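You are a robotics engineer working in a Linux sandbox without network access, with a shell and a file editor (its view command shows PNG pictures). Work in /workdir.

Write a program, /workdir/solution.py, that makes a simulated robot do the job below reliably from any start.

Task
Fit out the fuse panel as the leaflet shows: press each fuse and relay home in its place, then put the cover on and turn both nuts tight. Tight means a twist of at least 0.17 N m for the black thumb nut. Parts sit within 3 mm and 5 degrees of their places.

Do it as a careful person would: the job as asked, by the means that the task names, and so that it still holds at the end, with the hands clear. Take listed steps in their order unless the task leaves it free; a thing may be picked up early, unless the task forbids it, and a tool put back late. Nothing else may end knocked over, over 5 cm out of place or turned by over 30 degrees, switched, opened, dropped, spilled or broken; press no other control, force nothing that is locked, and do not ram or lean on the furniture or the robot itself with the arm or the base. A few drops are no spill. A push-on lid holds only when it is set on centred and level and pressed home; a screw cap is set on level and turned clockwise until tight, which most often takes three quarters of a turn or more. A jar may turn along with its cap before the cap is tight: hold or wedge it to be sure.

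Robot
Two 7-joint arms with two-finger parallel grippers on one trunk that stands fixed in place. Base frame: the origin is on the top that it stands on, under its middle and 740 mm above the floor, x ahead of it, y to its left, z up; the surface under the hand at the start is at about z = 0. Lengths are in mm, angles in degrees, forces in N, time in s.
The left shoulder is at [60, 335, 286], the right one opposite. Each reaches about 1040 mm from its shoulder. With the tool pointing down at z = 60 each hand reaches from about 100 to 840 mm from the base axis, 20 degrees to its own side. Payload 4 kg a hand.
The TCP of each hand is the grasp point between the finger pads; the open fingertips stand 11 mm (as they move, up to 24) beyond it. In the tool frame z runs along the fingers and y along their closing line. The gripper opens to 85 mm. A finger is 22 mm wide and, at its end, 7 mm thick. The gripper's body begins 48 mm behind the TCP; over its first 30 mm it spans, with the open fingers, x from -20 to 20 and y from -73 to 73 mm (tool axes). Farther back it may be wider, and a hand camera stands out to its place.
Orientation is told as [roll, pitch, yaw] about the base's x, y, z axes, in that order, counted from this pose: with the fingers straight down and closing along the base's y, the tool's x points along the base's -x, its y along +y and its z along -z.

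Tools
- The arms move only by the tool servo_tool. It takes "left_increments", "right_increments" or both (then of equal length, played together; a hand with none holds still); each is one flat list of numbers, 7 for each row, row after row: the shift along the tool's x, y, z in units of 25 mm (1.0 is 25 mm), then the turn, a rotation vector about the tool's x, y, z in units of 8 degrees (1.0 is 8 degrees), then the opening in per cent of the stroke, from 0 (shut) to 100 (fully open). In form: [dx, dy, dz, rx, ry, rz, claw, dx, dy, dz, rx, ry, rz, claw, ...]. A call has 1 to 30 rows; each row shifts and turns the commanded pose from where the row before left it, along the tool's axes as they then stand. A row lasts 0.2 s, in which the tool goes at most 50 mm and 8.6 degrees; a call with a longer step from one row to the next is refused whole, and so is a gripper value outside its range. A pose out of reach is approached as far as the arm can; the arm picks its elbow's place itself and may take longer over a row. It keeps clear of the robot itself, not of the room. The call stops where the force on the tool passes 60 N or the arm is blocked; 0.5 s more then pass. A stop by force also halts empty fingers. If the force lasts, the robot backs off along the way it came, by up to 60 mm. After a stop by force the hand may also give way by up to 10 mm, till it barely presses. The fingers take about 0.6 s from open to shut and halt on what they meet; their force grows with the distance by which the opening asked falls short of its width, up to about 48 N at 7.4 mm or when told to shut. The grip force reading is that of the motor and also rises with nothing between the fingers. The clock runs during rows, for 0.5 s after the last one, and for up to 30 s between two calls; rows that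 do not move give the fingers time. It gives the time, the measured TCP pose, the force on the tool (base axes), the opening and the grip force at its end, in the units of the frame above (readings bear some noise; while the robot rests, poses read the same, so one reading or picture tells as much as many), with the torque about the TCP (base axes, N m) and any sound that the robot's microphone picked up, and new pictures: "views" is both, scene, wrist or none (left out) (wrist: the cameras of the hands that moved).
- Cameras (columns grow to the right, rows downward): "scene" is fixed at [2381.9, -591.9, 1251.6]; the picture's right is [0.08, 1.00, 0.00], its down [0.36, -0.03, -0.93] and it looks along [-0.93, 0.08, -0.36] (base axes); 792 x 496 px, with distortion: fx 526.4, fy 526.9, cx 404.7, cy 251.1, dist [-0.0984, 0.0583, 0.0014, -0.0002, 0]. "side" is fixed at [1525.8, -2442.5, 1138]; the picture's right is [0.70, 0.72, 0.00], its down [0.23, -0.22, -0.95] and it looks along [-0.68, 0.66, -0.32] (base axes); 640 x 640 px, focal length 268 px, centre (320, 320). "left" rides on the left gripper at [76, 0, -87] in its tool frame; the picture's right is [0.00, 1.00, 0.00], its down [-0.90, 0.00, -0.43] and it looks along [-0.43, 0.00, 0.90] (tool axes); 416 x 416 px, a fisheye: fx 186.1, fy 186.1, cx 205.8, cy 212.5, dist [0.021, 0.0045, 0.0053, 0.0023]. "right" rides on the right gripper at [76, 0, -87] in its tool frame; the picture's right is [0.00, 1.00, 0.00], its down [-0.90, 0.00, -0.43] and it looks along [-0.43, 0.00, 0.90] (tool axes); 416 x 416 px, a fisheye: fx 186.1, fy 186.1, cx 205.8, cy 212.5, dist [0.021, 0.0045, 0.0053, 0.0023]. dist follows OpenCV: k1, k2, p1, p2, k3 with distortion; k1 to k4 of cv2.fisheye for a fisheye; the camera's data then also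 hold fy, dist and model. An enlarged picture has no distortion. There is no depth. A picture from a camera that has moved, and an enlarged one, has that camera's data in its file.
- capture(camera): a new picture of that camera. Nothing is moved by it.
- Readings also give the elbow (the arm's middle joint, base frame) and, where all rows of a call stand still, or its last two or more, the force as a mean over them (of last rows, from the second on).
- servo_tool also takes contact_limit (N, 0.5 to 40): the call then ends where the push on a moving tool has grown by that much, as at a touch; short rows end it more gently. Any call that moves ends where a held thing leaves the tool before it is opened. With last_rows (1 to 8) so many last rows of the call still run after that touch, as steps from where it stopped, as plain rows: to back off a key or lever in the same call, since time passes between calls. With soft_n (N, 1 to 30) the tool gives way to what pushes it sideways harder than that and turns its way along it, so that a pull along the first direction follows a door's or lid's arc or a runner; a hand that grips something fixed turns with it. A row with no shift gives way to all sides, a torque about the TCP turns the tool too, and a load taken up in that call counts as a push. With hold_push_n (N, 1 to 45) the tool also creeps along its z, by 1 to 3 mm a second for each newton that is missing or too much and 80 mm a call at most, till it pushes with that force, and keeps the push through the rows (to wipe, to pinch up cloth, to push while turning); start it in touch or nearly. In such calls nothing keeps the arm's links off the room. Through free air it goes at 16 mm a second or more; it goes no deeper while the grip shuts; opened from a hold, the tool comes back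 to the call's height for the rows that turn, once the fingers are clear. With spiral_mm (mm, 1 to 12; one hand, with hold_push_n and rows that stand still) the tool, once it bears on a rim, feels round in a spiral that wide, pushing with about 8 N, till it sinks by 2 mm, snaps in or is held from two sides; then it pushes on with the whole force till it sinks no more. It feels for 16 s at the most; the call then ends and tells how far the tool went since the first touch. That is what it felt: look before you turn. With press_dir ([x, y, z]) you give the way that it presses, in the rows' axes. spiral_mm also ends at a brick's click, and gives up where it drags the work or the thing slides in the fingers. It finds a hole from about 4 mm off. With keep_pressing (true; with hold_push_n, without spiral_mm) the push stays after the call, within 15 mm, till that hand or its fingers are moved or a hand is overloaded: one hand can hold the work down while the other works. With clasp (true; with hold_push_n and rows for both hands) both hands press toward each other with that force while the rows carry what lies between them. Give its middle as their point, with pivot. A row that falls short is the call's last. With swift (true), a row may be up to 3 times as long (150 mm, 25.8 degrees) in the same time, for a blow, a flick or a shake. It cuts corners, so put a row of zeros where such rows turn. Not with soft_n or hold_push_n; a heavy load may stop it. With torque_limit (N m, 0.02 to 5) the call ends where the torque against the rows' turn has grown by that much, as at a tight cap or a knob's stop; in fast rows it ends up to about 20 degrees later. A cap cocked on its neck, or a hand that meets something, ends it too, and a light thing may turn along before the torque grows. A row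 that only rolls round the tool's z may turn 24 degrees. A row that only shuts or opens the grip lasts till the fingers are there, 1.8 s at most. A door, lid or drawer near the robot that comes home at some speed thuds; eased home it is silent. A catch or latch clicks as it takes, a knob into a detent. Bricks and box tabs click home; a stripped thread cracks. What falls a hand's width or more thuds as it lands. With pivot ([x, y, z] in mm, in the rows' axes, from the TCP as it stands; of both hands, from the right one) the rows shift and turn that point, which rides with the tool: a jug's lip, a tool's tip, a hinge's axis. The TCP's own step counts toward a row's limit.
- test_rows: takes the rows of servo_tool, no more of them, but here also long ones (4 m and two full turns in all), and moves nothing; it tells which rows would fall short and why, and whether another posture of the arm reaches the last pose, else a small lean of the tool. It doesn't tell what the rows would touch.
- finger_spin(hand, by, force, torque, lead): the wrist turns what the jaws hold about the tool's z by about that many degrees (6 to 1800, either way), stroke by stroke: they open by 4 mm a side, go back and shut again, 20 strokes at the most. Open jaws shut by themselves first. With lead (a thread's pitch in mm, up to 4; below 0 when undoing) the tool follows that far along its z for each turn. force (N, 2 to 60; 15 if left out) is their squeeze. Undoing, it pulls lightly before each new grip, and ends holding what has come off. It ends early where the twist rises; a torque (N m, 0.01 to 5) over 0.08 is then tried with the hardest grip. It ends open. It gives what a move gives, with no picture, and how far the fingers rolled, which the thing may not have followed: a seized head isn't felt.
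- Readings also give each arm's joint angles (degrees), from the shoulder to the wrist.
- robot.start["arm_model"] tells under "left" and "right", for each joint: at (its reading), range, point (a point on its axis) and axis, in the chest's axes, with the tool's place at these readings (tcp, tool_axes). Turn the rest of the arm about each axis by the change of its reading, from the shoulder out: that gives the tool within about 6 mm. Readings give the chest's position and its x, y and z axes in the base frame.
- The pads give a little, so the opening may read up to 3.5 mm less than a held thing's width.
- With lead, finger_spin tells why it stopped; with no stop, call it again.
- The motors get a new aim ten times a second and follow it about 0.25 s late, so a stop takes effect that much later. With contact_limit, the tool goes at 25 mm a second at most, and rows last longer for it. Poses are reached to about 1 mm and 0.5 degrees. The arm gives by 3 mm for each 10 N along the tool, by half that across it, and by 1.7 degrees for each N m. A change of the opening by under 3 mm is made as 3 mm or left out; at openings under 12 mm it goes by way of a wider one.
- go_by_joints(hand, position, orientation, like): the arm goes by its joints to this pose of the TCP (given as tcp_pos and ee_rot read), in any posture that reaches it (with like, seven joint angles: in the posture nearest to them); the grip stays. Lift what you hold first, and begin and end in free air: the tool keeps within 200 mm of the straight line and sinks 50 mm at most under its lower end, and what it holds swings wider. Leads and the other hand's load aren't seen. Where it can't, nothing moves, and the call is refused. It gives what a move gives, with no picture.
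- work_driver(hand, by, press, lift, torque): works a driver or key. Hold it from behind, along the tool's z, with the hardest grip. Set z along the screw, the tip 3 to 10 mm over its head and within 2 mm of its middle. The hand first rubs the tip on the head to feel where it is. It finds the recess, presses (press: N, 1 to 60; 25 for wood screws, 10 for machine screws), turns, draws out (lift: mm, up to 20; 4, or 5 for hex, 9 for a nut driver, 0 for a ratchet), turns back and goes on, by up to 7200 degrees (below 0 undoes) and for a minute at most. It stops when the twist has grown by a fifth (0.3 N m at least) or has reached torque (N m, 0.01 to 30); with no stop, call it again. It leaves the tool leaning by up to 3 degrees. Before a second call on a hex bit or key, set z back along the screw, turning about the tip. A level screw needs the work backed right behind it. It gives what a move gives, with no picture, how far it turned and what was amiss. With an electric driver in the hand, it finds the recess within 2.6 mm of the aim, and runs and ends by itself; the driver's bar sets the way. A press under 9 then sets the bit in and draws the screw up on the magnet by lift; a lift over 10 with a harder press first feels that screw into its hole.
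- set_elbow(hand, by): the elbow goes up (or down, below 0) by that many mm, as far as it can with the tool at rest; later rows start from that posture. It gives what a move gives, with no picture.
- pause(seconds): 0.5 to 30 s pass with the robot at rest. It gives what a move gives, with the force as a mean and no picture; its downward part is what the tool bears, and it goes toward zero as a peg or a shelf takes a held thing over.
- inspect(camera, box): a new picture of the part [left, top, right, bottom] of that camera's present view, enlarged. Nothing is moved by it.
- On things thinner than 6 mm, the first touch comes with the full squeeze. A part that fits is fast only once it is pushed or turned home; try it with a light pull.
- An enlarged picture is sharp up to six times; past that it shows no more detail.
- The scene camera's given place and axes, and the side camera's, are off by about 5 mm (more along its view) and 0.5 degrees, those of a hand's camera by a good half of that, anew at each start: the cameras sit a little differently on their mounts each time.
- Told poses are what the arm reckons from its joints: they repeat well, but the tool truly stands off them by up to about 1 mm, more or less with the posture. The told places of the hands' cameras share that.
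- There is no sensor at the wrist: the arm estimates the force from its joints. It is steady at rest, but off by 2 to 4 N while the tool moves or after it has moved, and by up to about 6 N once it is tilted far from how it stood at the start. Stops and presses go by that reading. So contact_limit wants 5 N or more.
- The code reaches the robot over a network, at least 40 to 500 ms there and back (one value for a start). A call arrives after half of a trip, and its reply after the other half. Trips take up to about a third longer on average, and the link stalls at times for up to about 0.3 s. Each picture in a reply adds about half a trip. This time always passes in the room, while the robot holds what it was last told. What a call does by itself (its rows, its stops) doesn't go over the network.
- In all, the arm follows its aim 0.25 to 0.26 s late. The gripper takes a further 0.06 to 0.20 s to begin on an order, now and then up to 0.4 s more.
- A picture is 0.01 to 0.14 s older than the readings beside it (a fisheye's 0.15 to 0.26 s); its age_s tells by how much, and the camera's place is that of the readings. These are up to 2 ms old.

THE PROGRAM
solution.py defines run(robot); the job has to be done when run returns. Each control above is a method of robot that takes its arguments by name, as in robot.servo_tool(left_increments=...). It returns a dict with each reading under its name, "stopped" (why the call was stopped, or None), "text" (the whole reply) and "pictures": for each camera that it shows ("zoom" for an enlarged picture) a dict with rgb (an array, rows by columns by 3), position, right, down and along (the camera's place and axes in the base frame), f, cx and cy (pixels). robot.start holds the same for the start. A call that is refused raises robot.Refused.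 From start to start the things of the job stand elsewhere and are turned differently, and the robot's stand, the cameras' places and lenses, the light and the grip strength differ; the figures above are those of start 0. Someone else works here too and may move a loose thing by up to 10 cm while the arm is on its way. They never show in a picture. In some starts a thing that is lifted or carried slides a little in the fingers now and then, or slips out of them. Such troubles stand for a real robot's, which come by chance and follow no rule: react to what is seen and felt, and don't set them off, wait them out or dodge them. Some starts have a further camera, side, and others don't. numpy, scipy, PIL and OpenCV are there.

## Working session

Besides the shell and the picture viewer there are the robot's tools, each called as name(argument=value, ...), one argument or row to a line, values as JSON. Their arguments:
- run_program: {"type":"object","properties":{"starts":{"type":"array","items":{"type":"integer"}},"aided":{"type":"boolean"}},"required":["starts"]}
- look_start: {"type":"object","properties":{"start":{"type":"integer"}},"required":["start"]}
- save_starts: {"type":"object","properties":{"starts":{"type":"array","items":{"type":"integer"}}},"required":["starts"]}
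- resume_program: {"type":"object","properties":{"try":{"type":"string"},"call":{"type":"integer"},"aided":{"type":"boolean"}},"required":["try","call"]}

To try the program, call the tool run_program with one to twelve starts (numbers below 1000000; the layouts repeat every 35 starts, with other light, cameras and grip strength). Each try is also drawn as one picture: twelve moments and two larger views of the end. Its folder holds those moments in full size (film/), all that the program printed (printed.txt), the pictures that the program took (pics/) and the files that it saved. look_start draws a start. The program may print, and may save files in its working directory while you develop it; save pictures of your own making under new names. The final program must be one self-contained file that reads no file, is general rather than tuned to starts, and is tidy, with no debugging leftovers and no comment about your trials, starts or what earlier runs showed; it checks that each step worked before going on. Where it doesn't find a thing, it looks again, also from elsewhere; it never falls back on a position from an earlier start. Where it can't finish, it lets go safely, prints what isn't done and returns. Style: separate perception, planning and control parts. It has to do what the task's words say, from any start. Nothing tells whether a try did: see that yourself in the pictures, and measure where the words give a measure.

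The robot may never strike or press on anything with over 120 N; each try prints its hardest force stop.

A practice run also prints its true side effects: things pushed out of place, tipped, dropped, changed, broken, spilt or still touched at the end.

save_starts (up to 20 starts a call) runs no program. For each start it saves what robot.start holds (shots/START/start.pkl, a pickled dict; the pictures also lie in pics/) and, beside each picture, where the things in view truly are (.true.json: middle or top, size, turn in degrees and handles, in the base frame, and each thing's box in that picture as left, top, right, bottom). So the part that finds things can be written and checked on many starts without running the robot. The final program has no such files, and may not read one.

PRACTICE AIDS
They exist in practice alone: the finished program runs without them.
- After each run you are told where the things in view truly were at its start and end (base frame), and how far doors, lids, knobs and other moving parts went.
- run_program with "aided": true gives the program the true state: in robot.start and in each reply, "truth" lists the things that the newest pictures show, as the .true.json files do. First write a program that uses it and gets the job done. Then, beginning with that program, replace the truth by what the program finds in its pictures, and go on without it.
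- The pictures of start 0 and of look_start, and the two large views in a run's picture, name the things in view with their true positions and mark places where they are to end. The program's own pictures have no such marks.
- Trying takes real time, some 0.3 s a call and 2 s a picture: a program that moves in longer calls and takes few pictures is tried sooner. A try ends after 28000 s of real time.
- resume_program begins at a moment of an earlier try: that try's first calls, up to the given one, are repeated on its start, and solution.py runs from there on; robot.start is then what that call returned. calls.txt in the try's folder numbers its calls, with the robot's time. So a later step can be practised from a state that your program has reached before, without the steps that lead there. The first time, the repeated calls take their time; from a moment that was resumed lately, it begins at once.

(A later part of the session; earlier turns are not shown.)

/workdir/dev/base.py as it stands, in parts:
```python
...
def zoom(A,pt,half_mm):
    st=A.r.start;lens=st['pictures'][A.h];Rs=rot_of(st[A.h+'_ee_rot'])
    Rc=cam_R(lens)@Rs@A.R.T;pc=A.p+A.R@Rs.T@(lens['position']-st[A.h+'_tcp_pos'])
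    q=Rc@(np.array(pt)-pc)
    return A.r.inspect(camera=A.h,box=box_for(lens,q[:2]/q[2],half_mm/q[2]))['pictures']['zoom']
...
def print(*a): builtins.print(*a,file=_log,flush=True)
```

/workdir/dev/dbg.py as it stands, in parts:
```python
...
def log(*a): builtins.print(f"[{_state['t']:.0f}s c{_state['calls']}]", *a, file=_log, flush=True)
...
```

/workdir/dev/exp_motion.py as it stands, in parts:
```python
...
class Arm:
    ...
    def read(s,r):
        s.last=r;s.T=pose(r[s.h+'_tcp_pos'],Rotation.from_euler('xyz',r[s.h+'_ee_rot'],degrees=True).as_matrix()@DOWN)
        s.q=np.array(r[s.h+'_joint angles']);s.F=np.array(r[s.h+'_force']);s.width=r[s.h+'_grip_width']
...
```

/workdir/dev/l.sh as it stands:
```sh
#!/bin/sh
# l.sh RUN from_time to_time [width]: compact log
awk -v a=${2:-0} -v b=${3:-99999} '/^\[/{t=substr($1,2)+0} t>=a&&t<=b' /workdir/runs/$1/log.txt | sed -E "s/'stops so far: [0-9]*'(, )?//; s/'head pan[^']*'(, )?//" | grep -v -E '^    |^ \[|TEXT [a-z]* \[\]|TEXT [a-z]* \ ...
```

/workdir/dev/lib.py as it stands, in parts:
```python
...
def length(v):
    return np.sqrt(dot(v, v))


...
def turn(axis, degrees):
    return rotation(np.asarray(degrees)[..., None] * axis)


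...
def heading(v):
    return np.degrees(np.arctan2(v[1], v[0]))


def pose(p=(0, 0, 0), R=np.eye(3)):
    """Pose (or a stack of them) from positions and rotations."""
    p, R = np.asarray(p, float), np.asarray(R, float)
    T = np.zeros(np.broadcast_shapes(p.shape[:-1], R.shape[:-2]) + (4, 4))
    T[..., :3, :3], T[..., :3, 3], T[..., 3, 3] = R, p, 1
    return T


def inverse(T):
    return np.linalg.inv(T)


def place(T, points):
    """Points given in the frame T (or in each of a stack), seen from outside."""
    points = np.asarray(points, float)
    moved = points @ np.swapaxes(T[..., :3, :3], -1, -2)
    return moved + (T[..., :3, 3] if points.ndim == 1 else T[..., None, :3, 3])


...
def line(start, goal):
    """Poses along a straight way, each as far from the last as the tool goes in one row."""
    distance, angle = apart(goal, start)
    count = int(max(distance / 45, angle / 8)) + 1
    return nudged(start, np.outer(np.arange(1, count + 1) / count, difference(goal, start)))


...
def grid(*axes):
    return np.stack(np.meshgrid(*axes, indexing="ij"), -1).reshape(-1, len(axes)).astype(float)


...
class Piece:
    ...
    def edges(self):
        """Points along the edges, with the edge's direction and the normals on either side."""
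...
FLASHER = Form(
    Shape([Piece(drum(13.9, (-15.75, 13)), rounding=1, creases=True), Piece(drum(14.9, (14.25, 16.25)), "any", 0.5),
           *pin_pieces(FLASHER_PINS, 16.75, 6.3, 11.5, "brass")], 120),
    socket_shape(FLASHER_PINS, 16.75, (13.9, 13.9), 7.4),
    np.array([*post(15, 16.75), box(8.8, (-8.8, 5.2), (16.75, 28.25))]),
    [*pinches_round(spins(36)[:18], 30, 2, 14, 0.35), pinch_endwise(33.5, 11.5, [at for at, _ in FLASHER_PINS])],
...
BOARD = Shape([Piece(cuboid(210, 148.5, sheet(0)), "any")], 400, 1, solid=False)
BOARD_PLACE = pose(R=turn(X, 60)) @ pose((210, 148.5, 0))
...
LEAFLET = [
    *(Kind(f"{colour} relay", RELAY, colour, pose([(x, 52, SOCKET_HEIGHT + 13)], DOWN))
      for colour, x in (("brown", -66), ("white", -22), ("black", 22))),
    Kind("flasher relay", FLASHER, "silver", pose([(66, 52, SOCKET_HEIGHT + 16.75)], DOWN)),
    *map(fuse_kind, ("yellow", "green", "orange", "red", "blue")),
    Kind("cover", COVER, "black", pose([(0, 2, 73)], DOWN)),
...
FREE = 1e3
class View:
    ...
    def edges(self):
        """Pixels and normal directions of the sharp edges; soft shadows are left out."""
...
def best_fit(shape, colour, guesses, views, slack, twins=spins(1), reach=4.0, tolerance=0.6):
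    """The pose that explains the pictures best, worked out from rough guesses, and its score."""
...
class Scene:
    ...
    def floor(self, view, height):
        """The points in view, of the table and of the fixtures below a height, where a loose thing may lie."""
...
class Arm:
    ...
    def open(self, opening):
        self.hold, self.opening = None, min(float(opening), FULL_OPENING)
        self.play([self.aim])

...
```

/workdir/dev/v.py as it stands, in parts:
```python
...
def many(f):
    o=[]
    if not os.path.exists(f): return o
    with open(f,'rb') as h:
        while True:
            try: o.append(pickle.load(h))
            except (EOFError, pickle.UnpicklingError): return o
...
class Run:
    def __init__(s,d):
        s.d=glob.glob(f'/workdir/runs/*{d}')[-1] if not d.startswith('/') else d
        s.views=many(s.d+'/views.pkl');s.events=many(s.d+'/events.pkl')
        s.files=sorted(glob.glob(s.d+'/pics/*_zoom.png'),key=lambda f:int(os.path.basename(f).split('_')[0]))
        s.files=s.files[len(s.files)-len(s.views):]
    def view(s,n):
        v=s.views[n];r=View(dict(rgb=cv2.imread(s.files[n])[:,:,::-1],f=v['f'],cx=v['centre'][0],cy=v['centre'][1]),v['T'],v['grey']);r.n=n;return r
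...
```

View /workdir/tmp/a.png

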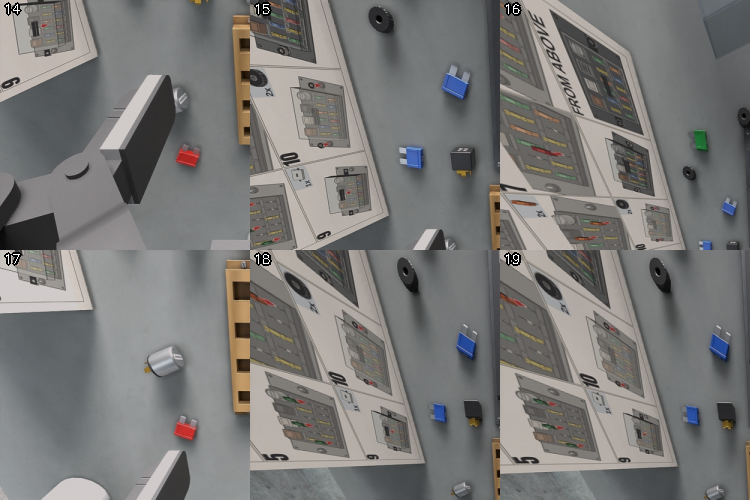

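```bash
cd /workdir; grep -l leaflet tmp/*.py; cd dev; python - <<'E'
from why import *
import glob
for d in sorted(glob.glob('/workdir/runs/04[3-6]_*')):
    r=Run(d)
    e=[e for e in r.events if 'leaflet' in e]
    if not e: continue
    e=e[0];L=e['leaflet'];P=e['panel']
    if L is None: print(d[-12:],None);continue
    s=int(d.split('start')[1])
    print(d[-12:],s%35,L[:2,3].round(),round(heading(L[:3,0]),1),'mid',place(L,210*X)[:2].round(),'rel',(place(L,210*X)-P[:3,3])[:2].round(),'pics',len(glob.glob(d+'/pics/*zoom.png')))
E
```

```text
tmp/e.py
tmp/lib_old.py
tmp/state.py
tmp/t2.py
tmp/t30.py
tmp/t33.py
tmp/t36.py
tmp/t37.py
tmp/t39.py
tmp/x.py
043_start104 34 [161. 251.] -9.0 mid [369. 218.] rel [-211.  258.] pics 81
/043_start97 27 [281. 207.] -4.5 mid [490. 190.] rel [-90. 229.] pics 85
044_start120 15 [262. 109.] 3.5 mid [471. 122.] rel [-58. 212.] pics 240
044_start122 17 [154. 219.] -2.5 mid [363. 209.] rel [-117.  249.] pics 259
044_start123 18 [273. 189.] 9.5 mid [480. 223.] rel [-100.  263.] pics 252
044_start125 20 [242. 230.] -7.0 mid [450. 205.] rel [-130.  245.] pics 244
044_start132 27 [289. 211.] -3.5 mid [499. 198.] rel [-81. 238.] pics 266
044_start139 34 [205. 247.] -9.0 mid [413. 214.] rel [-167.  254.] pics 242
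044_start144 4 [267. 145.] 4.0 mid [476. 160.] rel [-55. 249.] pics 458
044_start147 7 [255. 122.] 2.5 mid [465. 131.] rel [-65. 221.] pics 260
044_start149 9 [263. 129.] 12.0 mid [468. 173.] rel [-62. 263.] pics 263
044_start151 11 [290. 145.] 2.5 mid [500. 154.] rel [-80. 244.] pics 236
044_start152 12 [255. 131.] 0.5 mid [465. 133.] rel [-114.  223.] pics 240
044_start153 13 [278. 186.] 6.0 mid [487. 208.] rel [-93. 248.] pics 243
045_start104 34 [216. 248.] -8.9 mid [423. 215.] rel [-157.  255.] pics 71
045_start125 20 [259. 233.] -7.2 mid [467. 207.] rel [-113.  247.] pics 79
046_start127 22 [224. 152.] 5.0 mid [433. 170.] rel [-147.  260.] pics 249
046_start128 23 [340. 199.] 5.6 mid [549. 219.] rel [-31. 259.] pics 364
046_start134 29 [310. 204.] 7.4 mid [519. 231.] rel [-61. 272.] pics 257
046_start136 31 [ 33. 249.] -24.5 mid [224. 162.] rel [-357.  202.] pics 20
046_start137 32 [446. 211.] -1.7 mid [656. 205.] rel [ 77. 245.] pics 237
046_start138 33 [351. 167.] 2.2 mid [561. 175.] rel [-18. 264.] pics 260
046_start140 0 [349. 180.] 8.3 mid [557. 210.] rel [-24. 250.] pics 241
046_start142 2 [209. 220.] 2.1 mid [419. 228.] rel [-161.  268.] pics 237
046_start144 4 [290. 158.] 4.3 mid [500. 174.] rel [-31. 263.] pics 251
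046_start146 6 [253. 158.] 12.6 mid [458. 204.] rel [-122.  245.] pics 505
046_start148 8 [235. 204.] -4.2 mid [444. 189.] rel [-136.  228.] pics 271
046_start154 14 [244. 187.] 3.1 mid [453. 198.] rel [-126.  238.] pics 481
```

```bash
cd /workdir; cat > tmp/t40.py <<'E'
from why import *
import glob,time
def cands(views,panel):
    rays = [(view.T[:3, 3], view.rays(view.edges[0])) for view in views]
    points = np.vstack([eye - sight * eye[2] / sight[:, 2:] for eye, sight in rays])
    points = points[(points[:, 1] > panel[1, 3] + 125) & (length(points - (500, 200, 0)) < 400)]
    lines = []
    for R in turn(Z, np.arange(-30, 30, 0.5)):
        along, across = np.floor((points @ R)[:, :2] / (4, 3)).T
        row, cell = np.divmod(np.unique(1000 * across + along + 100), 1000)
        ends = np.flatnonzero(np.abs(np.diff(cell, append=1e9)) + 9 * np.diff(row, append=1e9) > 3)
        for first, last in zip(np.r_[0, ends + 1], ends):
            if last - first > 50:
                lines.append((last - first, pose(R @ (4 * (cell[first] - 100), 3 * row[first], 0), R)))
    out=[]
    for k in range(3):
        middles = np.array([place(T, 2 * count * X)[1] for count, T in lines])
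        nearest = [line for line, middle in zip(lines, middles) if middle < middles.min() + 25]
        lines = [line for line, middle in zip(lines, middles) if middle >= middles.min() + 25]
        count, rough = max(nearest, key=lambda line: line[0])
        shifts = grid(np.arange(-130, 100, 3) + 2 * count, np.arange(-18, 13, 3), np.arange(-2, 3))
        guesses = rough @ pose(shifts * (X + Y), turn(Z, shifts[:, 2])) @ pose(-2 * count * X) @ BOARD_PLACE
        board, s = best_fit(BOARD, None, guesses, views, [FREE, FREE, 0.1, 0.1, 0.1, FREE], reach=3, tolerance=1.5)
        L=board @ inverse(BOARD_PLACE)
        out.append(f'{count} {L[:2,3].round()} {heading(L[:3,0]):.1f} s={s:.2f}')
    return out
def glob_fit(views,panel):
    shifts = grid(np.arange(-280, 180, 12), np.arange(170, 330, 5), np.arange(-21, 22, 1.5))
    guesses = pose(panel[:3,3]+shifts * (X + Y), turn(Z, shifts[:, 2])) @ pose(-210 * X) @ BOARD_PLACE
    board, s = best_fit(BOARD, None, guesses, views, [FREE, FREE, 0.1, 0.1, 0.1, FREE], reach=4, tolerance=1.5)
    L=board @ inverse(BOARD_PLACE)
    return f'{len(guesses)} {L[:2,3].round()} {heading(L[:3,0]):.1f} s={s:.2f}'
for d in sorted(glob.glob('/workdir/runs/04[56]_*')):
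    r=Run(d)
    e=[e for e in r.events if 'leaflet' in e][0]
    ns=[v['n'] for v in r.views if v['radius']==150][:6]
    views=[r.view(n) for n in ns]
    t=time.time();c=cands(views,e['panel']);t1=time.time();g=glob_fit(views,e['panel'])
    print(d[-3:],c,'G',g,f'{t1-t:.0f} {time.time()-t1:.0f}',flush=True)
E
dev/py tmp/t40.py
```

```text
104 ['116 [216. 248.] -8.9 s=0.71', '111 [216. 248.] -8.9 s=0.71', '123 [ -6. 220.] 2.6 s=0.31'] G 36192 [216. 248.] -8.9 s=0.70 13 28
125 ['114 [259. 233.] -7.2 s=0.79', '120 [259. 233.] -7.2 s=0.79', '115 [255. 248.] -7.0 s=0.42'] G 36192 [259. 233.] -7.2 s=0.79 12 27
127 ['121 [224. 152.] 5.0 s=0.74', '133 [ 11. 125.] 4.7 s=0.64', '137 [ 20. 171.] 7.6 s=0.35'] G 36192 [224. 152.] 5.0 s=0.74 11 25
128 ['115 [340. 199.] 5.6 s=0.83', '116 [328. 221.] 8.4 s=0.41', '117 [329. 218.] 9.3 s=0.41'] G 36192 [441. 209.] 5.5 s=0.84 12 26
134 ['116 [310. 204.] 7.4 s=0.78', '116 [310. 204.] 7.4 s=0.78', '120 [305. 230.] 11.7 s=0.39'] G 36192 [310. 204.] 7.4 s=0.78 12 26
136 ['62 [ 33. 249.] -24.5 s=0.18', '114 [373. 217.] 0.3 s=0.84', '115 [373. 244.] 3.4 s=0.44'] G 36192 [373. 217.] 0.4 s=0.84 12 25
137 ['120 [446. 211.] -1.7 s=0.88', '116 [440. 222.] -2.0 s=0.82', '108 [453. 237.] -1.6 s=0.42'] G 36192 [437. 206.] -1.6 s=0.85 11 25
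138 ['113 [351. 167.] 2.2 s=0.87', '112 [360. 198.] 2.7 s=0.47', '116 [358. 211.] 1.6 s=0.43'] G 36192 [351. 167.] 2.1 s=0.87 11 25
140 ['63 [349. 180.] 8.3 s=0.84', '112 [349. 180.] 8.3 s=0.84', '119 [338. 199.] 11.2 s=0.45'] G 36192 [450. 194.] 8.3 s=0.85 11 23
142 ['111 [209. 220.] 2.1 s=0.74', '131 [ -5. 213.] 0.4 s=0.52', '133 [  0. 271.] 1.8 s=0.44'] G 36192 [209. 220.] 2.1 s=0.74 11 25
144 ['111 [290. 158.] 4.3 s=0.76', '110 [290. 158.] 4.3 s=0.76', '116 [331. 143.] 18.2 s=0.28'] G 36192 [392. 156.] 4.3 s=0.79 11 24
146 ['106 [253. 158.] 12.6 s=0.73', '109 [253. 158.] 12.6 s=0.73', '113 [250. 185.] 12.5 s=0.34'] G 36192 [361. 182.] 12.7 s=0.78 11 24
148 ['115 [235. 204.] -4.2 s=0.72', '130 [ 25. 244.] -6.2 s=0.51', '134 [ 25. 244.] -6.3 s=0.50'] G 36192 [443. 193.] -4.3 s=0.75 11 23
154 ['108 [244. 187.] 3.1 s=0.72', '132 [135. 181.] 3.0 s=0.57', '128 [ 37. 234.] 2.0 s=0.35'] G 36192 [449. 189.] 3.2 s=0.79 11 25
```

```bash
cd /workdir; dev/l.sh 046_start146 2440 2800 190 | head -70
```

```text
[2451s c1207] TEXT right ['fingers rolled: 45.0', 'strokes: 2', 'stopped: the twist at the wrist rose to the torque asked for']
[2455s c1209] settle [467.3 -38.9 51. ]
[2456s c1211] refine v 228 [-0.01 0.02 -0.11 0.03 -0.01 0 ] 0.25
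[2468s c1212] TEXT right ['fingers rolled: 9.0', 'strokes: 2', 'stopped: the twist at the wrist rose to the torque asked for']
[2470s c1213] settle [467.3 -38.9 50.9]
[2471s c1215] refine v 229 [-0.02 0.05 0.12 0 0 0 ] 0.24
[2472s c1216] ==== FIT thumb nut [694.5 -38. 28.5] real 2961 [32. 38. -6. 92. 4. 51. -11.] [-8. 14. 1. 86. 0 80 74.]
[2487s c1227] locate v 230 0.64 [666. -293.] <thumb nut [665.1 -292.9 9.9] up[-0.01 0 -1. ] s=0.79>
[2487s c1227] PICK <thumb nut [665.1 -292.9 9.9] up[-0.01 0 -1. ] s=0.79> [694.5 -38. 28.5]
[2497s c1231] refine v 233 [-0.25 0.21 0 0 0 0 ] 0.74
[2499s c1232] settle [664.9 -292.7 41.7]
[2500s c1233] feel [0 0 -16.9] 8 -> False R [664.8 -292.7 24.5] F [0.2 -1. 0.8] w 37.5
[2502s c1234] shut hold[0 0 14.6]z[0.01 0 1. ]w23.5 12.9 36.5 -> None R [664.6 -292.8 24.4] F [0 -1.2 1. ] w 22.3
[2504s c1235] feel [0 0 30.] 25 5 -> False R [665.2 -293. 54.8] F [-2.1 0.3 -0.4] w 22.3
[2506s c1236] feel [0 0 30.] 25 5 -> False R [664.6 -293.2 84.5] F [-1.9 2. 0.2] w 22.3
[2506s c1236] PUT_NUT R [694.5 -38. 28.5]
[2511s c1239] refine v 234 [0.98 -0.82 0 0 0 0 ] 0.93
[2511s c1240] refine v 235 [0.98 0.03 0.67 0 -0.04 0 ] 0.13
[2515s c1243] settle [695.6 -38.9 60.1]
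[2517s c1244] feel [0 0 -19.] 6 -> True R [695.6 -38.8 52.8] F [-0.6 1.1 1.4] w 21.2
[2534s c1245] TEXT right ['the right tool went since the first touch: [0.4, 1.5, -0.3]']
[2536s c1247] feel_round 3 8 -> None R [692.8 -38.2 53.3] F [0.7 1.9 0.6] w 21.2
[2537s c1249] refine v 236 [0.69 -0.05 4.34 -0.04 -0.24 -0.01] 0.14
[2541s c1250] feel [0 0 60.] 40 5 -> False R [693. -38.3 113.1] F [0.3 2. -0.8] w 21.2
[2541s c1250] PRINT Setback: no free way for the right arm.
[2541s c1250] RECOVER
[2541s c1250] SET_DOWN R
[2549s c1253] feel [0 0 -68.] 6 -> True R [639.2 -199.7 22.5] F [-1.8 0.2 1.6] w 20.7
[2552s c1255] LOOK_ROUND [693. -38.3 113.1]
[2572s c1272] locate v 241 0.80 [639. -200.] <thumb nut [640 -199.9 10.5] up[0 1. 0.] s=0.81>
[2572s c1272] PICK <thumb nut [640 -199.9 10.5] up[0 1. 0.] s=0.81> [694.5 -38. 28.5]
[2585s c1277] refine v 244 [-0.41 -0.04 0 0 0 0.01] 0.74
[2587s c1278] settle [640 -185.8 41. ]
[2588s c1279] feel [-0.2 -8. -13.9] 8 -> False R [639.6 -193.5 27.2] F [-1. 2.8 3.8] w 37.5
[2590s c1280] shut hold[-2.8 0 17.7]z[0.87 0 0.5 ]w23.5 12.9 36.5 -> None R [639.6 -193.3 27.1] F [-1. 2.8 3.7] w 22.1
[2592s c1281] feel [0 0 30.] 25 5 -> False R [639.9 -192.9 56.9] F [-0.8 0.7 1.6] w 22.1
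[2594s c1282] feel [0 0 30.] 25 5 -> False R [640 -193.2 87.2] F [-0.7 -0.4 1.1] w 22.1
[2594s c1282] SET_DOWN R
[2606s c1286] feel [0 0 -68.] 6 -> True R [640.1 -197. 33.7] F [-0.8 1.7 0 ] w 22.1
[2630s c1301] locate v 245 0.80 [640 -180.] <thumb nut [640.5 -148.5 6.3] up[0.08 -0.07 0.99] s=0.72>
[2630s c1301] PICK <thumb nut [640.5 -148.5 6.3] up[0.08 -0.07 0.99] s=0.72> [694.5 -38. 28.5]
[2642s c1306] refine v 248 [0.01 0.2 0 0 0 0 ] 0.72
[2643s c1307] settle [639.4 -148.5 39. ]
[2644s c1308] feel [0.5 0.1 -13.6] 8 -> False R [639.5 -148.3 24.8] F [-0.6 1.8 2.3] w 36.8
[2646s c1309] shut hold[0.2 0 18.6]z[-0.1 0 -0.99]w23.5 12.9 36.5 -> None R [639.5 -148.4 25.1] F [-0.4 1.8 3.1] w 23.9
[2648s c1310] feel [0 0 30.] 25 5 -> False R [640.2 -148.4 55.7] F [-0.4 -0.2 0.9] w 23.9
[2650s c1311] feel [0 0 30.] 25 5 -> False R [640.4 -148.2 85.5] F [-1.7 2.7 0.1] w 23.9
[2650s c1311] SET_DOWN R
[2664s c1314] feel [0 0 -68.] 6 -> True R [627.2 -187.5 24.2] F [0.2 1.2 1.6] w 23.9
[2682s c1327] locate v 249 0.80 [640 -180.] <thumb nut [649.9 -171.2 5. ] up[0 0 1.] s=0.74>
[2682s c1327] PICK <thumb nut [649.9 -171.2 5. ] up[0 0 1.] s=0.74> [694.5 -38. 28.5]
[2697s c1331] refine v 252 [0.11 0.18 0 0 0 0 ] 0.69
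[2698s c1332] settle [650 -171. 36.7]
[2700s c1333] feel [0 0 -11.] 8 -> False R [649.9 -170.9 25. ] F [1.6 0.9 2.5] w 36.8
[2701s c1334] shut hold[0 0 20.]z[0 0 -1.]w23.5 12.9 36.5 -> None R [650.2 -170.9 25.5] F [1.6 0.8 2.8] w 23.7
[2703s c1335] feel [0 0 30.] 25 5 -> False R [649.8 -171. 55.9] F [0.9 1. -1.3] w 23.7
[2705s c1336] feel [0 0 30.] 25 5 -> False R [649.9 -171.2 86. ] F [0.5 0.7 2.1] w 23.7
[2705s c1336] SET_DOWN R
[2726s c1339] feel [0 0 -68.] 6 -> True R [639.5 -175.5 23.5] F [-0.1 -0.6 0.2] w 23.7
[2743s c1352] locate v 253 0.80 [640 -159.] <thumb nut [642.6 -146.7 5.1] up[0 0 1.] s=0.76>
[2743s c1352] PICK <thumb nut [642.6 -146.7 5.1] up[0 0 1.] s=0.76> [694.5 -38. 28.5]
[2752s c1356] refine v 256 [0.39 0.06 0 0 0 0.01] 0.50
[2754s c1357] settle [642.9 -146.6 36.8]
[2755s c1358] feel [0 0 -11.] 8 -> False R [642.9 -146.7 25.7] F [-1. 1.9 1.8] w 37.5
[2756s c1359] shut hold[0.1 0 20.6]z[0 0 -1.]w23.5 12.9 36.5 -> None R [643. -146.7 26. ] F [-1. 1.6 2.1] w 23.2
[2758s c1360] feel [0 0 30.] 25 5 -> False R [643.4 -146.1 56.4] F [-0.6 1.4 0.1] w 23.2
[2760s c1361] feel [0 0 30.] 25 5 -> False R [642.9 -146.5 85.9] F [0.6 1.1 0.5] w 23.2
[2760s c1361] SET_DOWN R
[2770s c1364] feel [0 0 -68.] 6 -> True R [639.9 -176.8 23.7] F [-2.5 0.7 2.3] w 22.3
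[2788s c1377] locate v 257 0.80 [640 -160.] <thumb nut [640 -150.7 5.1] up[0 0 1.] s=0.75>
```

```bash
cd /workdir/dev; python v.py 046_start146 228,233-236,241,245,249 0.6 4; grep -n -A16 "^NUT" src/b_models.py; grep -n -A40 "^class Form" src/b_models.py; cd ..; dev/l.sh 046_start146 2300 2440 190 | grep -v "settle\|fingers rolled" | head -20
```

```text
198:NUT = Form(
199-    Shape([Piece(drum(11.3, 5), creases=True), Piece(drum(3.7, sheet(-5.1), 24), "any"), Piece(drum(7.5, (5, 10)))]),
200-    Shape([Piece(np.vstack([drum(3, (-2.7, 10), 24), drum(2.3, [-3.5], 24)]), "any", creases=True)]),
201-    np.array([*post(12, 5), box(6, 6, (5, 10))]),
202-    [*pinches_round(spins(24)[:12], 23.5, 1, 4.5, 0.4), pinch_endwise(10, 5, grid([-5, 5], [-5, 5]))],
203-    np.array([pose(10 * Z, DOWN), pose(5 * Z), pose(12 * Z, turn(X, 90))]), CUBE_TURNS, hold=1.5, stroke=13)
204-COVER = Form(
205-    Shape([Piece(cuboid(27.5, 5.6, 7), "any", rounding=2), Piece(cuboid(91.5, 77.5, sheet(9)), "any"),
206-           *(Piece(cuboid(17.2, 13, sheet(55)) + x * X, "any") for x in (-108.7, 108.7)),
207-           *(Piece(drum(3.6, sheet(55), 24) + x * X, "any") for x in (-114, 114))], 300, solid=False),
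208-    None,
209-    np.array([box(30, 8, 9), box(91.5, 77.5, (9, 59)), box(126, 13, (55, 59))]),
210-    [*pinches_round(spins(1), 16, 10, 8, 0.4), *pinches_round(spins(4)[1:2], 60, 7, 8, 0.5)],
211-    pose(59 * Z, DOWN)[None], spins(1), hold=6, stroke=17.5, ways=2)
212-PLUGS = FUSE, RELAY, FLASHER
213-
214-# The panel's frame lies on the table under the middle of its inner row of fuses.
142:class Form:
143-    """The build of a thing. Its frame lies in the middle of what the fingers hold, with z into its seat."""
144-    shape: Shape
145-    socket: Shape  # what shows of its empty seat
146-    boxes: np.ndarray
147-    pinches: list
148-    rests: np.ndarray  # the poses in which it lies on a level top, but for its heading
149-    twins: np.ndarray  # turns that leave it looking nearly the same
150-    hold: float  # z down to which the fingertips reach when it is put in place
151-    stroke: float  # how far it goes down from meeting its seat to being home
152-    ways: int = 1  # in how many headings it fits its seat
153-
154-    @cached_property
155-    def radius(self):
156-        return length(place(self.boxes, cuboid(1, 1, 1))).max()
157-
158-
159-def pin_pieces(layout, z, width, reach, colour):
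160-    return [Piece(blade((*at, z), yaw, width, reach), colour) for at, yaw in layout]
161-
162-
163-def socket_shape(layout, z, plate, slot):
164-    holes = [place(pose((*at, 0), turn(Z, yaw)), cuboid(slot / 2, 1, sheet(z))) for at, yaw in layout]
165-    return Shape([Piece(corners, "any") for corners in [cuboid(*plate, sheet(z)), *holes]], 120, 1, solid=False)
166-
167-
168-FUSE_PINS = [((-8.3, 0), 0), ((8.3, 0), 0)]
169-RELAY_PINS = [((0, -8.4), 90), ((-8.4, 0), 90), ((8.4, 0), 90), ((0, 8.4), 0)]
170-FLASHER_PINS = [((0, -8.4), 0), ((-8.4, 2), 90), ((8.4, 2), 90)]
171-CUBE_TURNS = pose(R=Rotation.create_group("O").as_matrix())
172-
173-FUSE = Form(
174-    Shape([Piece(cuboid(14.1, 3.95, (-10.3, -7.8)), rounding=0.5, creases=True),
175-           Piece(cuboid(13.5, 3.4, (-7.8, 10.3)), rounding=0.5, creases=True),
176-           *pin_pieces(FUSE_PINS, 10.8, 8, 12.7, "any")]),
177-    socket_shape(FUSE_PINS, 10.8, (14.35, 3.3), 9.2),
178-    np.array([box(14.6, 4.45, 10.8), box(12.3, 0.4, (10.8, 23.5))]),
179-    [*pinches_round(spins(4)[1:2], 29.2, 4, 10, 0.18), *pinches_round(spins(1), 8.9, 14, 10, 0.25),
180-     pinch_endwise(21.6, 12.7, [(-7, 0), (7, 0)], 0.52)],
181-    pose(np.outer([4.45, 14.6, 10.8, 23.5], Z), [turn(X, 90), turn(Y, 90), np.eye(3), DOWN]),
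182-    CUBE_TURNS, hold=5.2, stroke=12.7, ways=2)
[2303s c1171] refine v 226 [-0.01 0.02 0.16 0.02 -0.01 0 ] 0.33
[2374s c1190] refine v 227 [-0.01 0.02 -0.05 0.02 -0.03 0 ] 0.25
```

View /workdir/tmp/a.png

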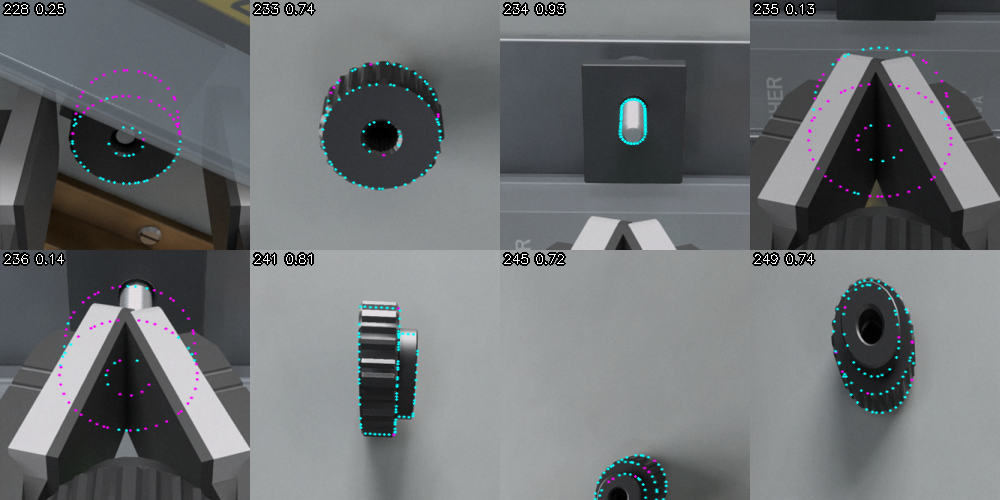

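```bash
cd /workdir; dev/l.sh 046_start154 400 470 200 | head -30; grep -n -B3 -A1 "^ *2[34][0-9]" runs/046_start154/calls.txt | cut -c1-200 | sed -n 1,4p; echo; grep -n "PRINT" runs/046_start128/log.txt runs/046_start148/log.txt | cut -c1-150
```

```text
[401s c179] refine v 76 [-0.07 0.29 0 0 0 0.01] 0.50
[403s c180] settle [168.4 13.8 53.8]
[405s c181] feel [-0.1 0.1 -25.6] 8 -> False L [168.5 14.5 27.9] F [0.7 -0.5 2.4] w 42.5
[407s c182] shut hold[0.6 0 14.3]z[1. 0 -0.01]w28.0 15.4 41.0 -> None L [168.5 14.3 28.2] F [0.6 -0.4 2.7] w 28.1
[409s c183] feel [0 0 30.] 25 5 -> False L [168.1 13.9 58.2] F [-0.1 -0.5 0 ] w 28.1
[411s c184] feel [0 0 30.] 25 5 -> False L [168.8 13.2 88.5] F [-0.3 0.3 0 ] w 28.1
[411s c184] HAND_OVER L [557.3 11.7 37. ]
[421s c187] refine v 77 [-0.56 0.03 0.52 0 2.26 0.32] 0.55
[421s c187] refine v 77 [-0.76 0.02 0.82 0.01 2.5 0.32] 0.56
[436s c190] feel [0.2 19.2 -17.5] 9 -> False R [419.6 -185.5 102.8] F [-3. 1.5 0.4] w 43.6
[437s c191] shut hold[-0.1 0 19.3]z[0 0 1.]w28 24.5 29.5 -> None R [419.8 -185.6 103.7] F [-3.3 2.6 3.2] w 28.4
[441s c195] refine v 78 [0.04 -1.35 1.89 0.07 0.42 0.03] 0.61
[449s c198] PLUG_IN R [557.3 11.7 37. ]
[456s c199] TEXT right ['heard: thud', 'stopped (right hand): the held thing left the tool; the commanded pose is now the measured one']
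[456s c199] PRINT Setback: the white relay slipped from the right hand.
[456s c199] RECOVER
[456s c199] LOOK_ROUND [680.2 -189.7 176.9]
[459s c200] TEXT right ['heard: thud, thud']
227-227 502.8 s inspect
228-228 504.8 s go_by_joints
229-229 506.2 s pause
230:230 506.5 s inspect

runs/046_start128/log.txt:457:[2068s c1088] PRINT Setback: the thumb nut slipped from the left hand.
runs/046_start128/log.txt:575:[2612s c1306] PRINT Setback: the thumb nut slipped from the left hand.
runs/046_start128/log.txt:634:[2891s c1439] PRINT Setback: no good hold on the thumb nut.
runs/046_start128/log.txt:693:[3231s c1577] PRINT Setback: no good hold on the thumb nut.
runs/046_start128/log.txt:845:[3936s c1822] PRINT The panel is fitted out, covered and screwed tight.
runs/046_start148/log.txt:178:[1042s c482] PRINT Setback: the right jaws shut to 0.0 mm on the yellow fuse.
runs/046_start148/log.txt:504:[2511s c1213] PRINT Setback: no free way for the left arm.
runs/046_start148/log.txt:719:[3408s c1492] PRINT The panel is fitted out, covered and screwed tight.
```

```bash
cd /workdir; grep -B3 "slipped" runs/0{3,4}*/log.txt | grep -v "^--" | sed -E 's/runs\///; s/log.txt//; s/ +/ /g' | cut -c1-190 | tail -60; ls -d runs/03[5-9]* runs/04* | wc -l
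```

```text
030_start15/-[694s c329] HAND_OVER L [459.6 -89. 34.8]
030_start15/-[694s c329] REFUSED the left arm refused: it found no way there; nothing moved [ 35. 36. -1. 100. 1. 44. 107.] [ 42. 45. 1. 100. -88. 33. -54.]
030_start15/-[698s c330] TEXT left ['stopped in row 17 (left hand): the held thing left the tool; the commanded pose is now the measured one']
030_start15/:[698s c330] PRINT Setback: the yellow fuse slipped from the left hand.
030_start3/-[1888s c1071] shut hold[-0.1 -0. 14.3]z[-0.71 -0. 0.7 ]w60 33.0 73.0 -> None R [873.9 -15.7 71.9] F [ 0.4 -1.2 6.1] w 60.2
030_start3/-[1889s c1072] SET_DOWN R
030_start3/-[1893s c1074] TEXT right ['heard: thud', 'stopped (right hand): the held thing left the tool; the commanded pose is now the measured one']
030_start3/:[1893s c1074] PRINT Setback: the cover slipped from the right hand.
031_start1/-[1091s c533] feel [ 0. 0. 30.] 25 5 -> False L [477.8 14.8 56.6] F [-0.6 -0.3 -1.1] w 28.8
031_start1/-[1092s c534] HAND_OVER L [ 488.1 -136.1 34.8]
031_start1/-[1094s c535] TEXT left ['stopped (left hand): the held thing left the tool; the commanded pose is now the measured one']
031_start1/:[1094s c535] PRINT Setback: the yellow fuse slipped from the left hand.
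031_start17/-[421s c224] feel [ 0. 0. 30.] 25 5 -> False R [94.6 91.5 58.8] F [-1. 0.9 -0.3] w 27.9
031_start17/-[422s c225] HAND_OVER R [502.1 11.7 37. ]
031_start17/-[426s c226] TEXT right ['stopped (right hand): the held thing left the tool; the commanded pose is now the measured one']
031_start17/:[426s c226] PRINT Setback: the black relay slipped from the right hand.
031_start18/-[2393s c1292] feel [ 0. 0. 30.] 25 5 -> False L [ 182.4 -100.1 55.4] F [ 0.3 0.1 -2.6] w 28.8
031_start18/-[2394s c1293] HAND_OVER L [622.2 -85.4 34.8]
031_start18/-[2402s c1295] TEXT left ['heard: thud', 'stopped (left hand): the held thing left the tool; the commanded pose is now the measured one']
031_start18/:[2402s c1295] PRINT Setback: the blue fuse slipped from the left hand.
031_start21/-[3032s c1723] feel [ 11.6 2.5 -11.9] 8 -> False L [911.3 149.1 69.1] F [ 0.9 -0.9 -0.2] w 74.4
031_start21/-[3034s c1724] shut hold[-0.1 0. 14.3]z[-0.71 -0. 0.71]w60 33.0 73.0 -> None L [912.5 148.8 71.8] F [-0.7 2. 2.4] w 59.9
031_start21/-[3036s c1725] TEXT left ['stopped in row 7 (left hand): the held thing left the tool; the commanded pose is now the measured one']
031_start21/:[3036s c1725] PRINT Setback: the cover slipped from the left hand.
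031_start29/-[1456s c838] feel [ 0. 0. 30.] 25 5 -> False L [ 274.4 -205.4 54.8] F [ 2.2 0. -1.8] w 28.8
031_start29/-[1456s c839] HAND_OVER L [649.9 -86.1 34.8]
031_start29/-[1466s c840] TEXT left ['stopped (left hand): the held thing left the tool; the commanded pose is now the measured one']
031_start29/:[1466s c840] PRINT Setback: the orange fuse slipped from the left hand.
031_start31/-[2915s c1458] feel [ 0. 0. -14.3] 8 -> False R [480.1 119.6 26.5] F [ 0.5 -0.3 2.8] w 37.2
031_start31/-[2917s c1459] shut hold[ 0.1 0. 17. ]z[0. 0. 1.]w23.5 12.9 36.5 -> None R [480.2 119.8 26.8] F [ 0.4 -0.1 3.2] w 23.9
031_start31/-[2919s c1460] TEXT right ['stopped in row 7 (right hand): the held thing left the tool; the commanded pose is now the measured one']
031_start31/:[2919s c1460] PRINT Setback: the thumb nut slipped from the right hand.
032_start43/-[1930s c1042] RECOVER
032_start43/-[1930s c1042] SET_DOWN R
032_start43/-[1933s c1043] TEXT right ['stopped (right hand): the held thing left the tool; the commanded pose is now the measured one']
032_start43/:[1933s c1043] PRINT Setback: the cover slipped from the right hand.
044_start132/-[1974s c1080] feel [ 11.6 -2.6 -11.9] 8 -> False L [906.1 13.4 68.6] F [-0.3 2.2 3.6] w 74.4
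044_start132/-[1976s c1081] shut hold[-0.7 -0. 13.8]z[0.71 0. 0.7 ]w60 33.0 73.0 -> None L [906.5 13.4 71.5] F [0.8 1.4 1.3] w 60.0
044_start132/-[1979s c1082] TEXT left ['stopped in row 7 (left hand): the held thing left the tool; the commanded pose is now the measured one']
044_start132/:[1979s c1082] PRINT Setback: the cover slipped from the left hand.
044_start132/-[2025s c1107] shut hold[-0.3 0. 13.3]z[-0.71 0. 0.7 ]w60 33.0 73.0 -> None L [910.7 9.8 71.5] F [ 2.5 -0.5 2.6] w 60.0
044_start132/-[2028s c1108] feel [ 0. 0. 30.] 25 5 -> False L [909.7 9.9 98.1] F [ 0.6 0.8 -3.6] w 60.0
044_start132/-[2030s c1109] TEXT left ['stopped in row 7 (left hand): the held thing left the tool; the commanded pose is now the measured one']
044_start132/:[2030s c1109] PRINT Setback: the cover slipped from the left hand.
046_start128/-[2058s c1086] feel [ 0. 0. 30.] 25 5 -> False L [672.3 118.5 85.4] F [-0.5 1.2 0.4] w 23.1
046_start128/-[2058s c1086] PUT_NUT L [466.1 -37.3 28.5]
046_start128/-[2068s c1088] TEXT left ['heard: thud', 'stopped (left hand): the held thing left the tool; the commanded pose is now the measured one']
046_start128/:[2068s c1088] PRINT Setback: the thumb nut slipped from the left hand.
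046_start128/-[2610s c1305] feel [ 0. 0. 30.] 25 5 -> False L [505.3 176.3 86.2] F [ 1.2 1. -1.8] w 22.4
046_start128/-[2610s c1305] SET_DOWN L
046_start128/-[2612s c1306] TEXT left ['stopped (left hand): the held thing left the tool; the commanded pose is now the measured one']
046_start128/:[2612s c1306] PRINT Setback: the thumb nut slipped from the left hand.
046_start146/-[597s c299] REFUSED the left arm refused: it found no way there; nothing moved [ 33. 44. -4. 107. -91. 33. -133.] [29. 59. 2. 44. -2. 77. 62.]
046_start146/-[606s c301] REFUSED the left arm refused: it found no way there; nothing moved [ 31. 48. -4. 91. -67. 43. -85.] [29. 59. 2. 44. -2. 77. 62.]
046_start146/-[620s c304] TEXT left ['stopped (left hand): the held thing left the tool; the commanded pose is now the measured one']
046_start146/:[620s c304] PRINT Setback: the flasher relay slipped from the left hand.
046_start154/-[441s c195] refine v 78 [ 0.04 -1.35 1.89 0.07 0.42 0.03] 0.61
046_start154/-[449s c198] PLUG_IN R [557.3 11.7 37. ]
046_start154/-[456s c199] TEXT right ['heard: thud', 'stopped (right hand): the held thing left the tool; the commanded pose is now the measured one']
046_start154/:[456s c199] PRINT Setback: the white relay slipped from the right hand.
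52
```

```bash
cd /workdir; python - <<'E'
import glob,re
for f in sorted(glob.glob('runs/0[2-4]*/log.txt')):
    L=open(f).read().split('\n')
    for i,l in enumerate(L):
        m=re.search(r'the (.*) slipped',l)
        if m and m[1]!='cover':
            lr=next((re.sub(' +',' ',x.split('LOOK_ROUND')[1]) for x in L[i:i+6] if 'LOOK_ROUND' in x),'')
            nx=next((re.sub(' +',' ',x)[:110] for x in L[i:] if 'PICK <'+m[1] in x),'')
            print(f[5:-8],l[:12],lr,nx)
E
grep -n "^19[5-9]\|^20[0-2]" runs/046_start154/calls.txt; dev/l.sh 046_start148 2440 2620 170 | head -30
```

```text
026_start28 [1107s c578]  [ 428.9 -219.5 84.4] [1133s c596] PICK <green fuse [ 409.6 -202.8 4.1] up[0. 1. 0.] s=0.65> [649.9 -89.4 34.8]
026_start3 [1270s c717]  [ 399.2 -179.6 84.1] [1301s c735] PICK <orange fuse [ 322.6 -262.9 14.6] up[ 1. -0. -0.03] s=0.54> [649.6 -86.5 34.8]
030_start1 [828s c406]   [ 268.8 -200.6 92. ] 
030_start11 [1541s c779]  [ 385.3 -186.5 187.3] [1711s c900] PICK <orange fuse [ 275.1 -382. 4.5] up[-0. -0.99 -0.13] s=0.53> [ 650. -135.7 34.8]
030_start15 [698s c330]   [407.1 4.2 79.4] [724s c348] PICK <yellow fuse [402.8 -13.4 8.5] up[-0. 1. -0.01] s=0.63> [459.6 -89. 34.8]
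031_start1 [1094s c535]  [475.4 5.2 86. ] [1157s c574] PICK <yellow fuse [458.6 65.9 10.7] up[-0. -0. 1.] s=0.68> [ 488.1 -136.1 34.8]
031_start17 [426s c226]   [305.3 -65.7 108.4] [895s c535] PICK <black relay [276.1 -9.4 23.5] up[-0.79 -0.14 -0.6 ] s=0.62> [502.1 11.7 37. ]
031_start18 [2402s c1295  [ 430. -139.1 91.3] [2428s c1314] PICK <blue fuse [ 440.9 -250.3 4. ] up[0. 1. 0.] s=0.63> [622.2 -85.4 34.8]
031_start29 [1466s c840]  [ 334.5 -192.7 103.2] [1513s c859] PICK <orange fuse [ 300.2 -182.4 4.6] up[-0. 1. 0.01] s=0.56> [649.9 -86.1 34.8]
031_start31 [2919s c1460  [480.5 120.6 57.9] [2950s c1480] PICK <thumb nut [491.2 94.1 10.2] up[ 0. 0. -1.] s=0.76> [693.5 -37.2 28.5]
046_start128 [2068s c1088  [2082s c1098] PICK <thumb nut [ 586.8 -169.7 10.1] up[ 0. -0. -1.] s=0.78> [466.1 -37.3 28.5]
046_start128 [2612s c1306  [496.2 146.7 73.7] [2638s c1324] PICK <thumb nut [518.8 103.2 5. ] up[ 0. -0. 1.] s=0.75> [694.1 -37.8 28.5]
046_start146 [620s c304]   [609.7 -30.8 109.8] [649s c323] PICK <flasher relay [523.9 -39.6 39.3] up[0.73 0.68 0.02] s=0.50> [646.3 11.8 40.8]
046_start154 [456s c199]   [ 680.2 -189.7 176.9] 
195:195 441.0 s inspect
196:196 442.6 s servo_tool
197:197 445.3 s go_by_joints
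198:198 449.1 s go_by_joints
199:199 456.5 s go_by_joints
200:200 458.6 s go_by_joints
201:201 460.3 s servo_tool
202:202 461.6 s pause
[2472s c1192] locate v 234 0.70 [670 96.] <thumb nut [670.5 94.6 9.9] up[0 0 -1.] s=0.78>
[2472s c1192] PICK <thumb nut [670.5 94.6 9.9] up[0 0 -1.] s=0.78> [466. -37.7 28.5]
[2480s c1196] refine v 237 [-0.29 0 0 0 0 0 ] 0.78
[2482s c1197] settle [670.2 94.6 41.6]
[2484s c1198] feel [0 0 -16.8] 8 -> False L [670.4 94.1 24.8] F [-1. -1. -2.2] w 36.8
[2485s c1199] shut hold[0.5 0 15. ]z[0 0 1.]w23.5 12.9 36.5 -> None L [670.4 94.1 24.8] F [-1.1 -1.1 -2.3] w 22.8
[2487s c1200] feel [0 0 30.] 25 5 -> False L [670.4 94.5 54.7] F [-0.6 -0.4 -2.4] w 22.1
[2490s c1201] feel [0 0 30.] 25 5 -> False L [670.2 94.7 85.1] F [-1.5 0.3 -3.4] w 22.1
[2490s c1201] PUT_NUT L [466. -37.7 28.5]
[2498s c1205] refine v 238 [0.07 -0.04 0 0 0 0 ] 0.80
[2498s c1206] refine v 239 [-0.65 0 -0.41 -0.02 0.24 0 ] 0.79
[2501s c1208] settle [466.3 -37.7 60 ]
[2503s c1209] feel [0 0 -19.] 6 -> True L [466.6 -37.4 54.4] F [-2. -0.6 -2. ] w 22.1
[2506s c1210] TEXT left ['the left tool went since the first touch: [-1.0, 0.1, -5.9]', 'stopped in row 3 (left hand): it sank and bears again, or is held from two sides;
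[2506s c1210] feel_round 3 8 -> None L [465.5 -37.5 48.5] F [-2.8 -1.1 -2. ] w 22.1
[2507s c1212] refine v 240 [-0.82 -0.15 -7.12 -0.02 0.89 0 ] 0.24
[2511s c1213] feel [0 0 60.] 40 5 -> False L [465.2 -37.2 108.3] F [-1.9 -0.3 -2.4] w 22.1
[2511s c1213] PRINT Setback: no free way for the left arm.
[2511s c1213] RECOVER
[2511s c1213] SET_DOWN L
[2518s c1215] feel [0 0 -68.] 6 -> True L [402.1 -159.9 24.8] F [-2. -1. 0.1] w 22.1
[2521s c1217] LOOK_ROUND [465.2 -37.2 108.3]
[2549s c1234] locate v 245 0.67 [403. -160.] <thumb nut [402.5 -159.9 9.8] up[0 0 -1.] s=0.77>
[2549s c1234] PICK <thumb nut [402.5 -159.9 9.8] up[0 0 -1.] s=0.77> [466. -37.7 28.5]
[2560s c1238] refine v 248 [-0.32 0.3 0 0 0 0 ] 0.74
[2561s c1239] settle [402.2 -159.6 41.5]
[2563s c1240] feel [0 0 -16.8] 8 -> False R [402.8 -159.8 24.8] F [1.2 0.1 -1.6] w 37.3
[2564s c1241] shut hold[0.1 0 15. ]z[0 0 1.]w23.5 12.9 36.5 -> None R [402.6 -159.8 24.8] F [0.7 -0.1 -1.4] w 23.7
[2566s c1242] feel [0 0 30.] 25 5 -> False R [402.3 -160.6 54.6] F [-0.5 0.3 -1.1] w 23.7
[2569s c1243] feel [0 0 30.] 25 5 -> False R [402.9 -160 85.2] F [0 0.5 -1.5] w 23.7
```

```bash
cd /workdir; cat > tmp/t41.py <<'E'
from why import *
import glob,collections
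S=collections.defaultdict(list)
for d in sorted(glob.glob('/workdir/runs/04*'))+sorted(glob.glob('/workdir/runs/03[3-9]*')):
    ev=many(d+'/events.pkl');vs=many(d+'/views.pkl')
    for e in ev:
        if e['tag']!='refine':continue
        sl=list(e['slack'])
        if sl==[1.5, 0.3, 1.5, 0.5, 1, 0.5]: k='offer '+LEAFLET[e['shape']].name.split()[-1]+(' fl' if LEAFLET[e['shape']].form is FLASHER else '')
        elif sl==[1, 0.3, 3, 0.5, 3, 0.5]: k='stud'
        else: continue
        S[k].append((round(e['s'],2),d[-12:].replace('start',''),e['views'][0],int(vs[e['views'][0]]['grey'].max()),round((e['S']-e['T'])[2,3],1)))
for k,v in S.items():
    v.sort();print(k,len(v),'median',v[len(v)//2][0],[tuple(map(str,x)) for x in v[:7]])
E
dev/py tmp/t41.py | tr -d "'"; cd dev; python v.py 046_start148 238-240 0.7 3
```

```text
offer relay 101 median 0.53 [(0.22, 046_146, 80, 150, -2.4), (0.24, 044_122, 75, 153, -0.6), (0.26, 044_151, 75, 131, -0.5), (0.27, 040_104, 89, 134, -0.9), (0.29, 044_125, 75, 145, -0.4), (0.3, /040_40, 74, 161, -1.3), (0.3, 044_149, 75, 144, 0.3)]
offer relay fl 33 median 0.6 [(0.5, 046_138, 111, 161, -0.0), (0.53, /040_45, 90, 167, -0.8), (0.54, 046_142, 96, 128, -1.0), (0.55, /040_54, 90, 141, -0.2), (0.55, 044_120, 91, 163, -0.7), (0.56, 044_122, 91, 153, -0.6), (0.56, 044_123, 95, 143, -0.4)]
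offer fuse 394 median 0.59 [(0.39, /040_97, 279, 136, -0.0), (0.42, /040_96, 114, 169, 0.3), (0.45, /040_45, 156, 167, 0.4), (0.45, 044_132, 109, 176, 0.2), (0.46, 046_144, 112, 182, -1.2), (0.47, /040_96, 154, 170, -0.7), (0.47, /040_96, 162, 169, -0.1)]
offer cover 32 median 0.25 [(0.17, 046_128, 218, 148, -2.0), (0.18, /040_51, 203, 180, -2.4), (0.21, /040_51, 205, 180, -1.5), (0.22, /040_45, 209, 167, -1.5), (0.22, /040_54, 245, 141, -1.0), (0.22, /040_96, 199, 169, -1.1), (0.23, 044_122, 231, 153, -0.4)]
offer nut 64 median 0.79 [(0.13, 046_146, 235, 155, -0.7), (0.54, 046_140, 216, 129, 0.2), (0.55, /040_40, 222, 164, 0.3), (0.55, /040_53, 236, 152, -0.3), (0.55, 046_144, 230, 180, 0.4), (0.56, 044_120, 219, 163, 0.2), (0.57, /040_54, 252, 132, 0.4)]
stud 44 median 0.75 [(0.14, 046_146, 236, 155, -4.4), (0.19, 044_147, 240, 155, 0.7), (0.23, 044_149, 239, 143, -0.1), (0.23, 046_138, 236, 161, 0.4), (0.24, 046_148, 240, 155, 7.1), (0.24, 046_148, 251, 143, 0.0), (0.25, 046_128, 230, 148, -0.1)]
```

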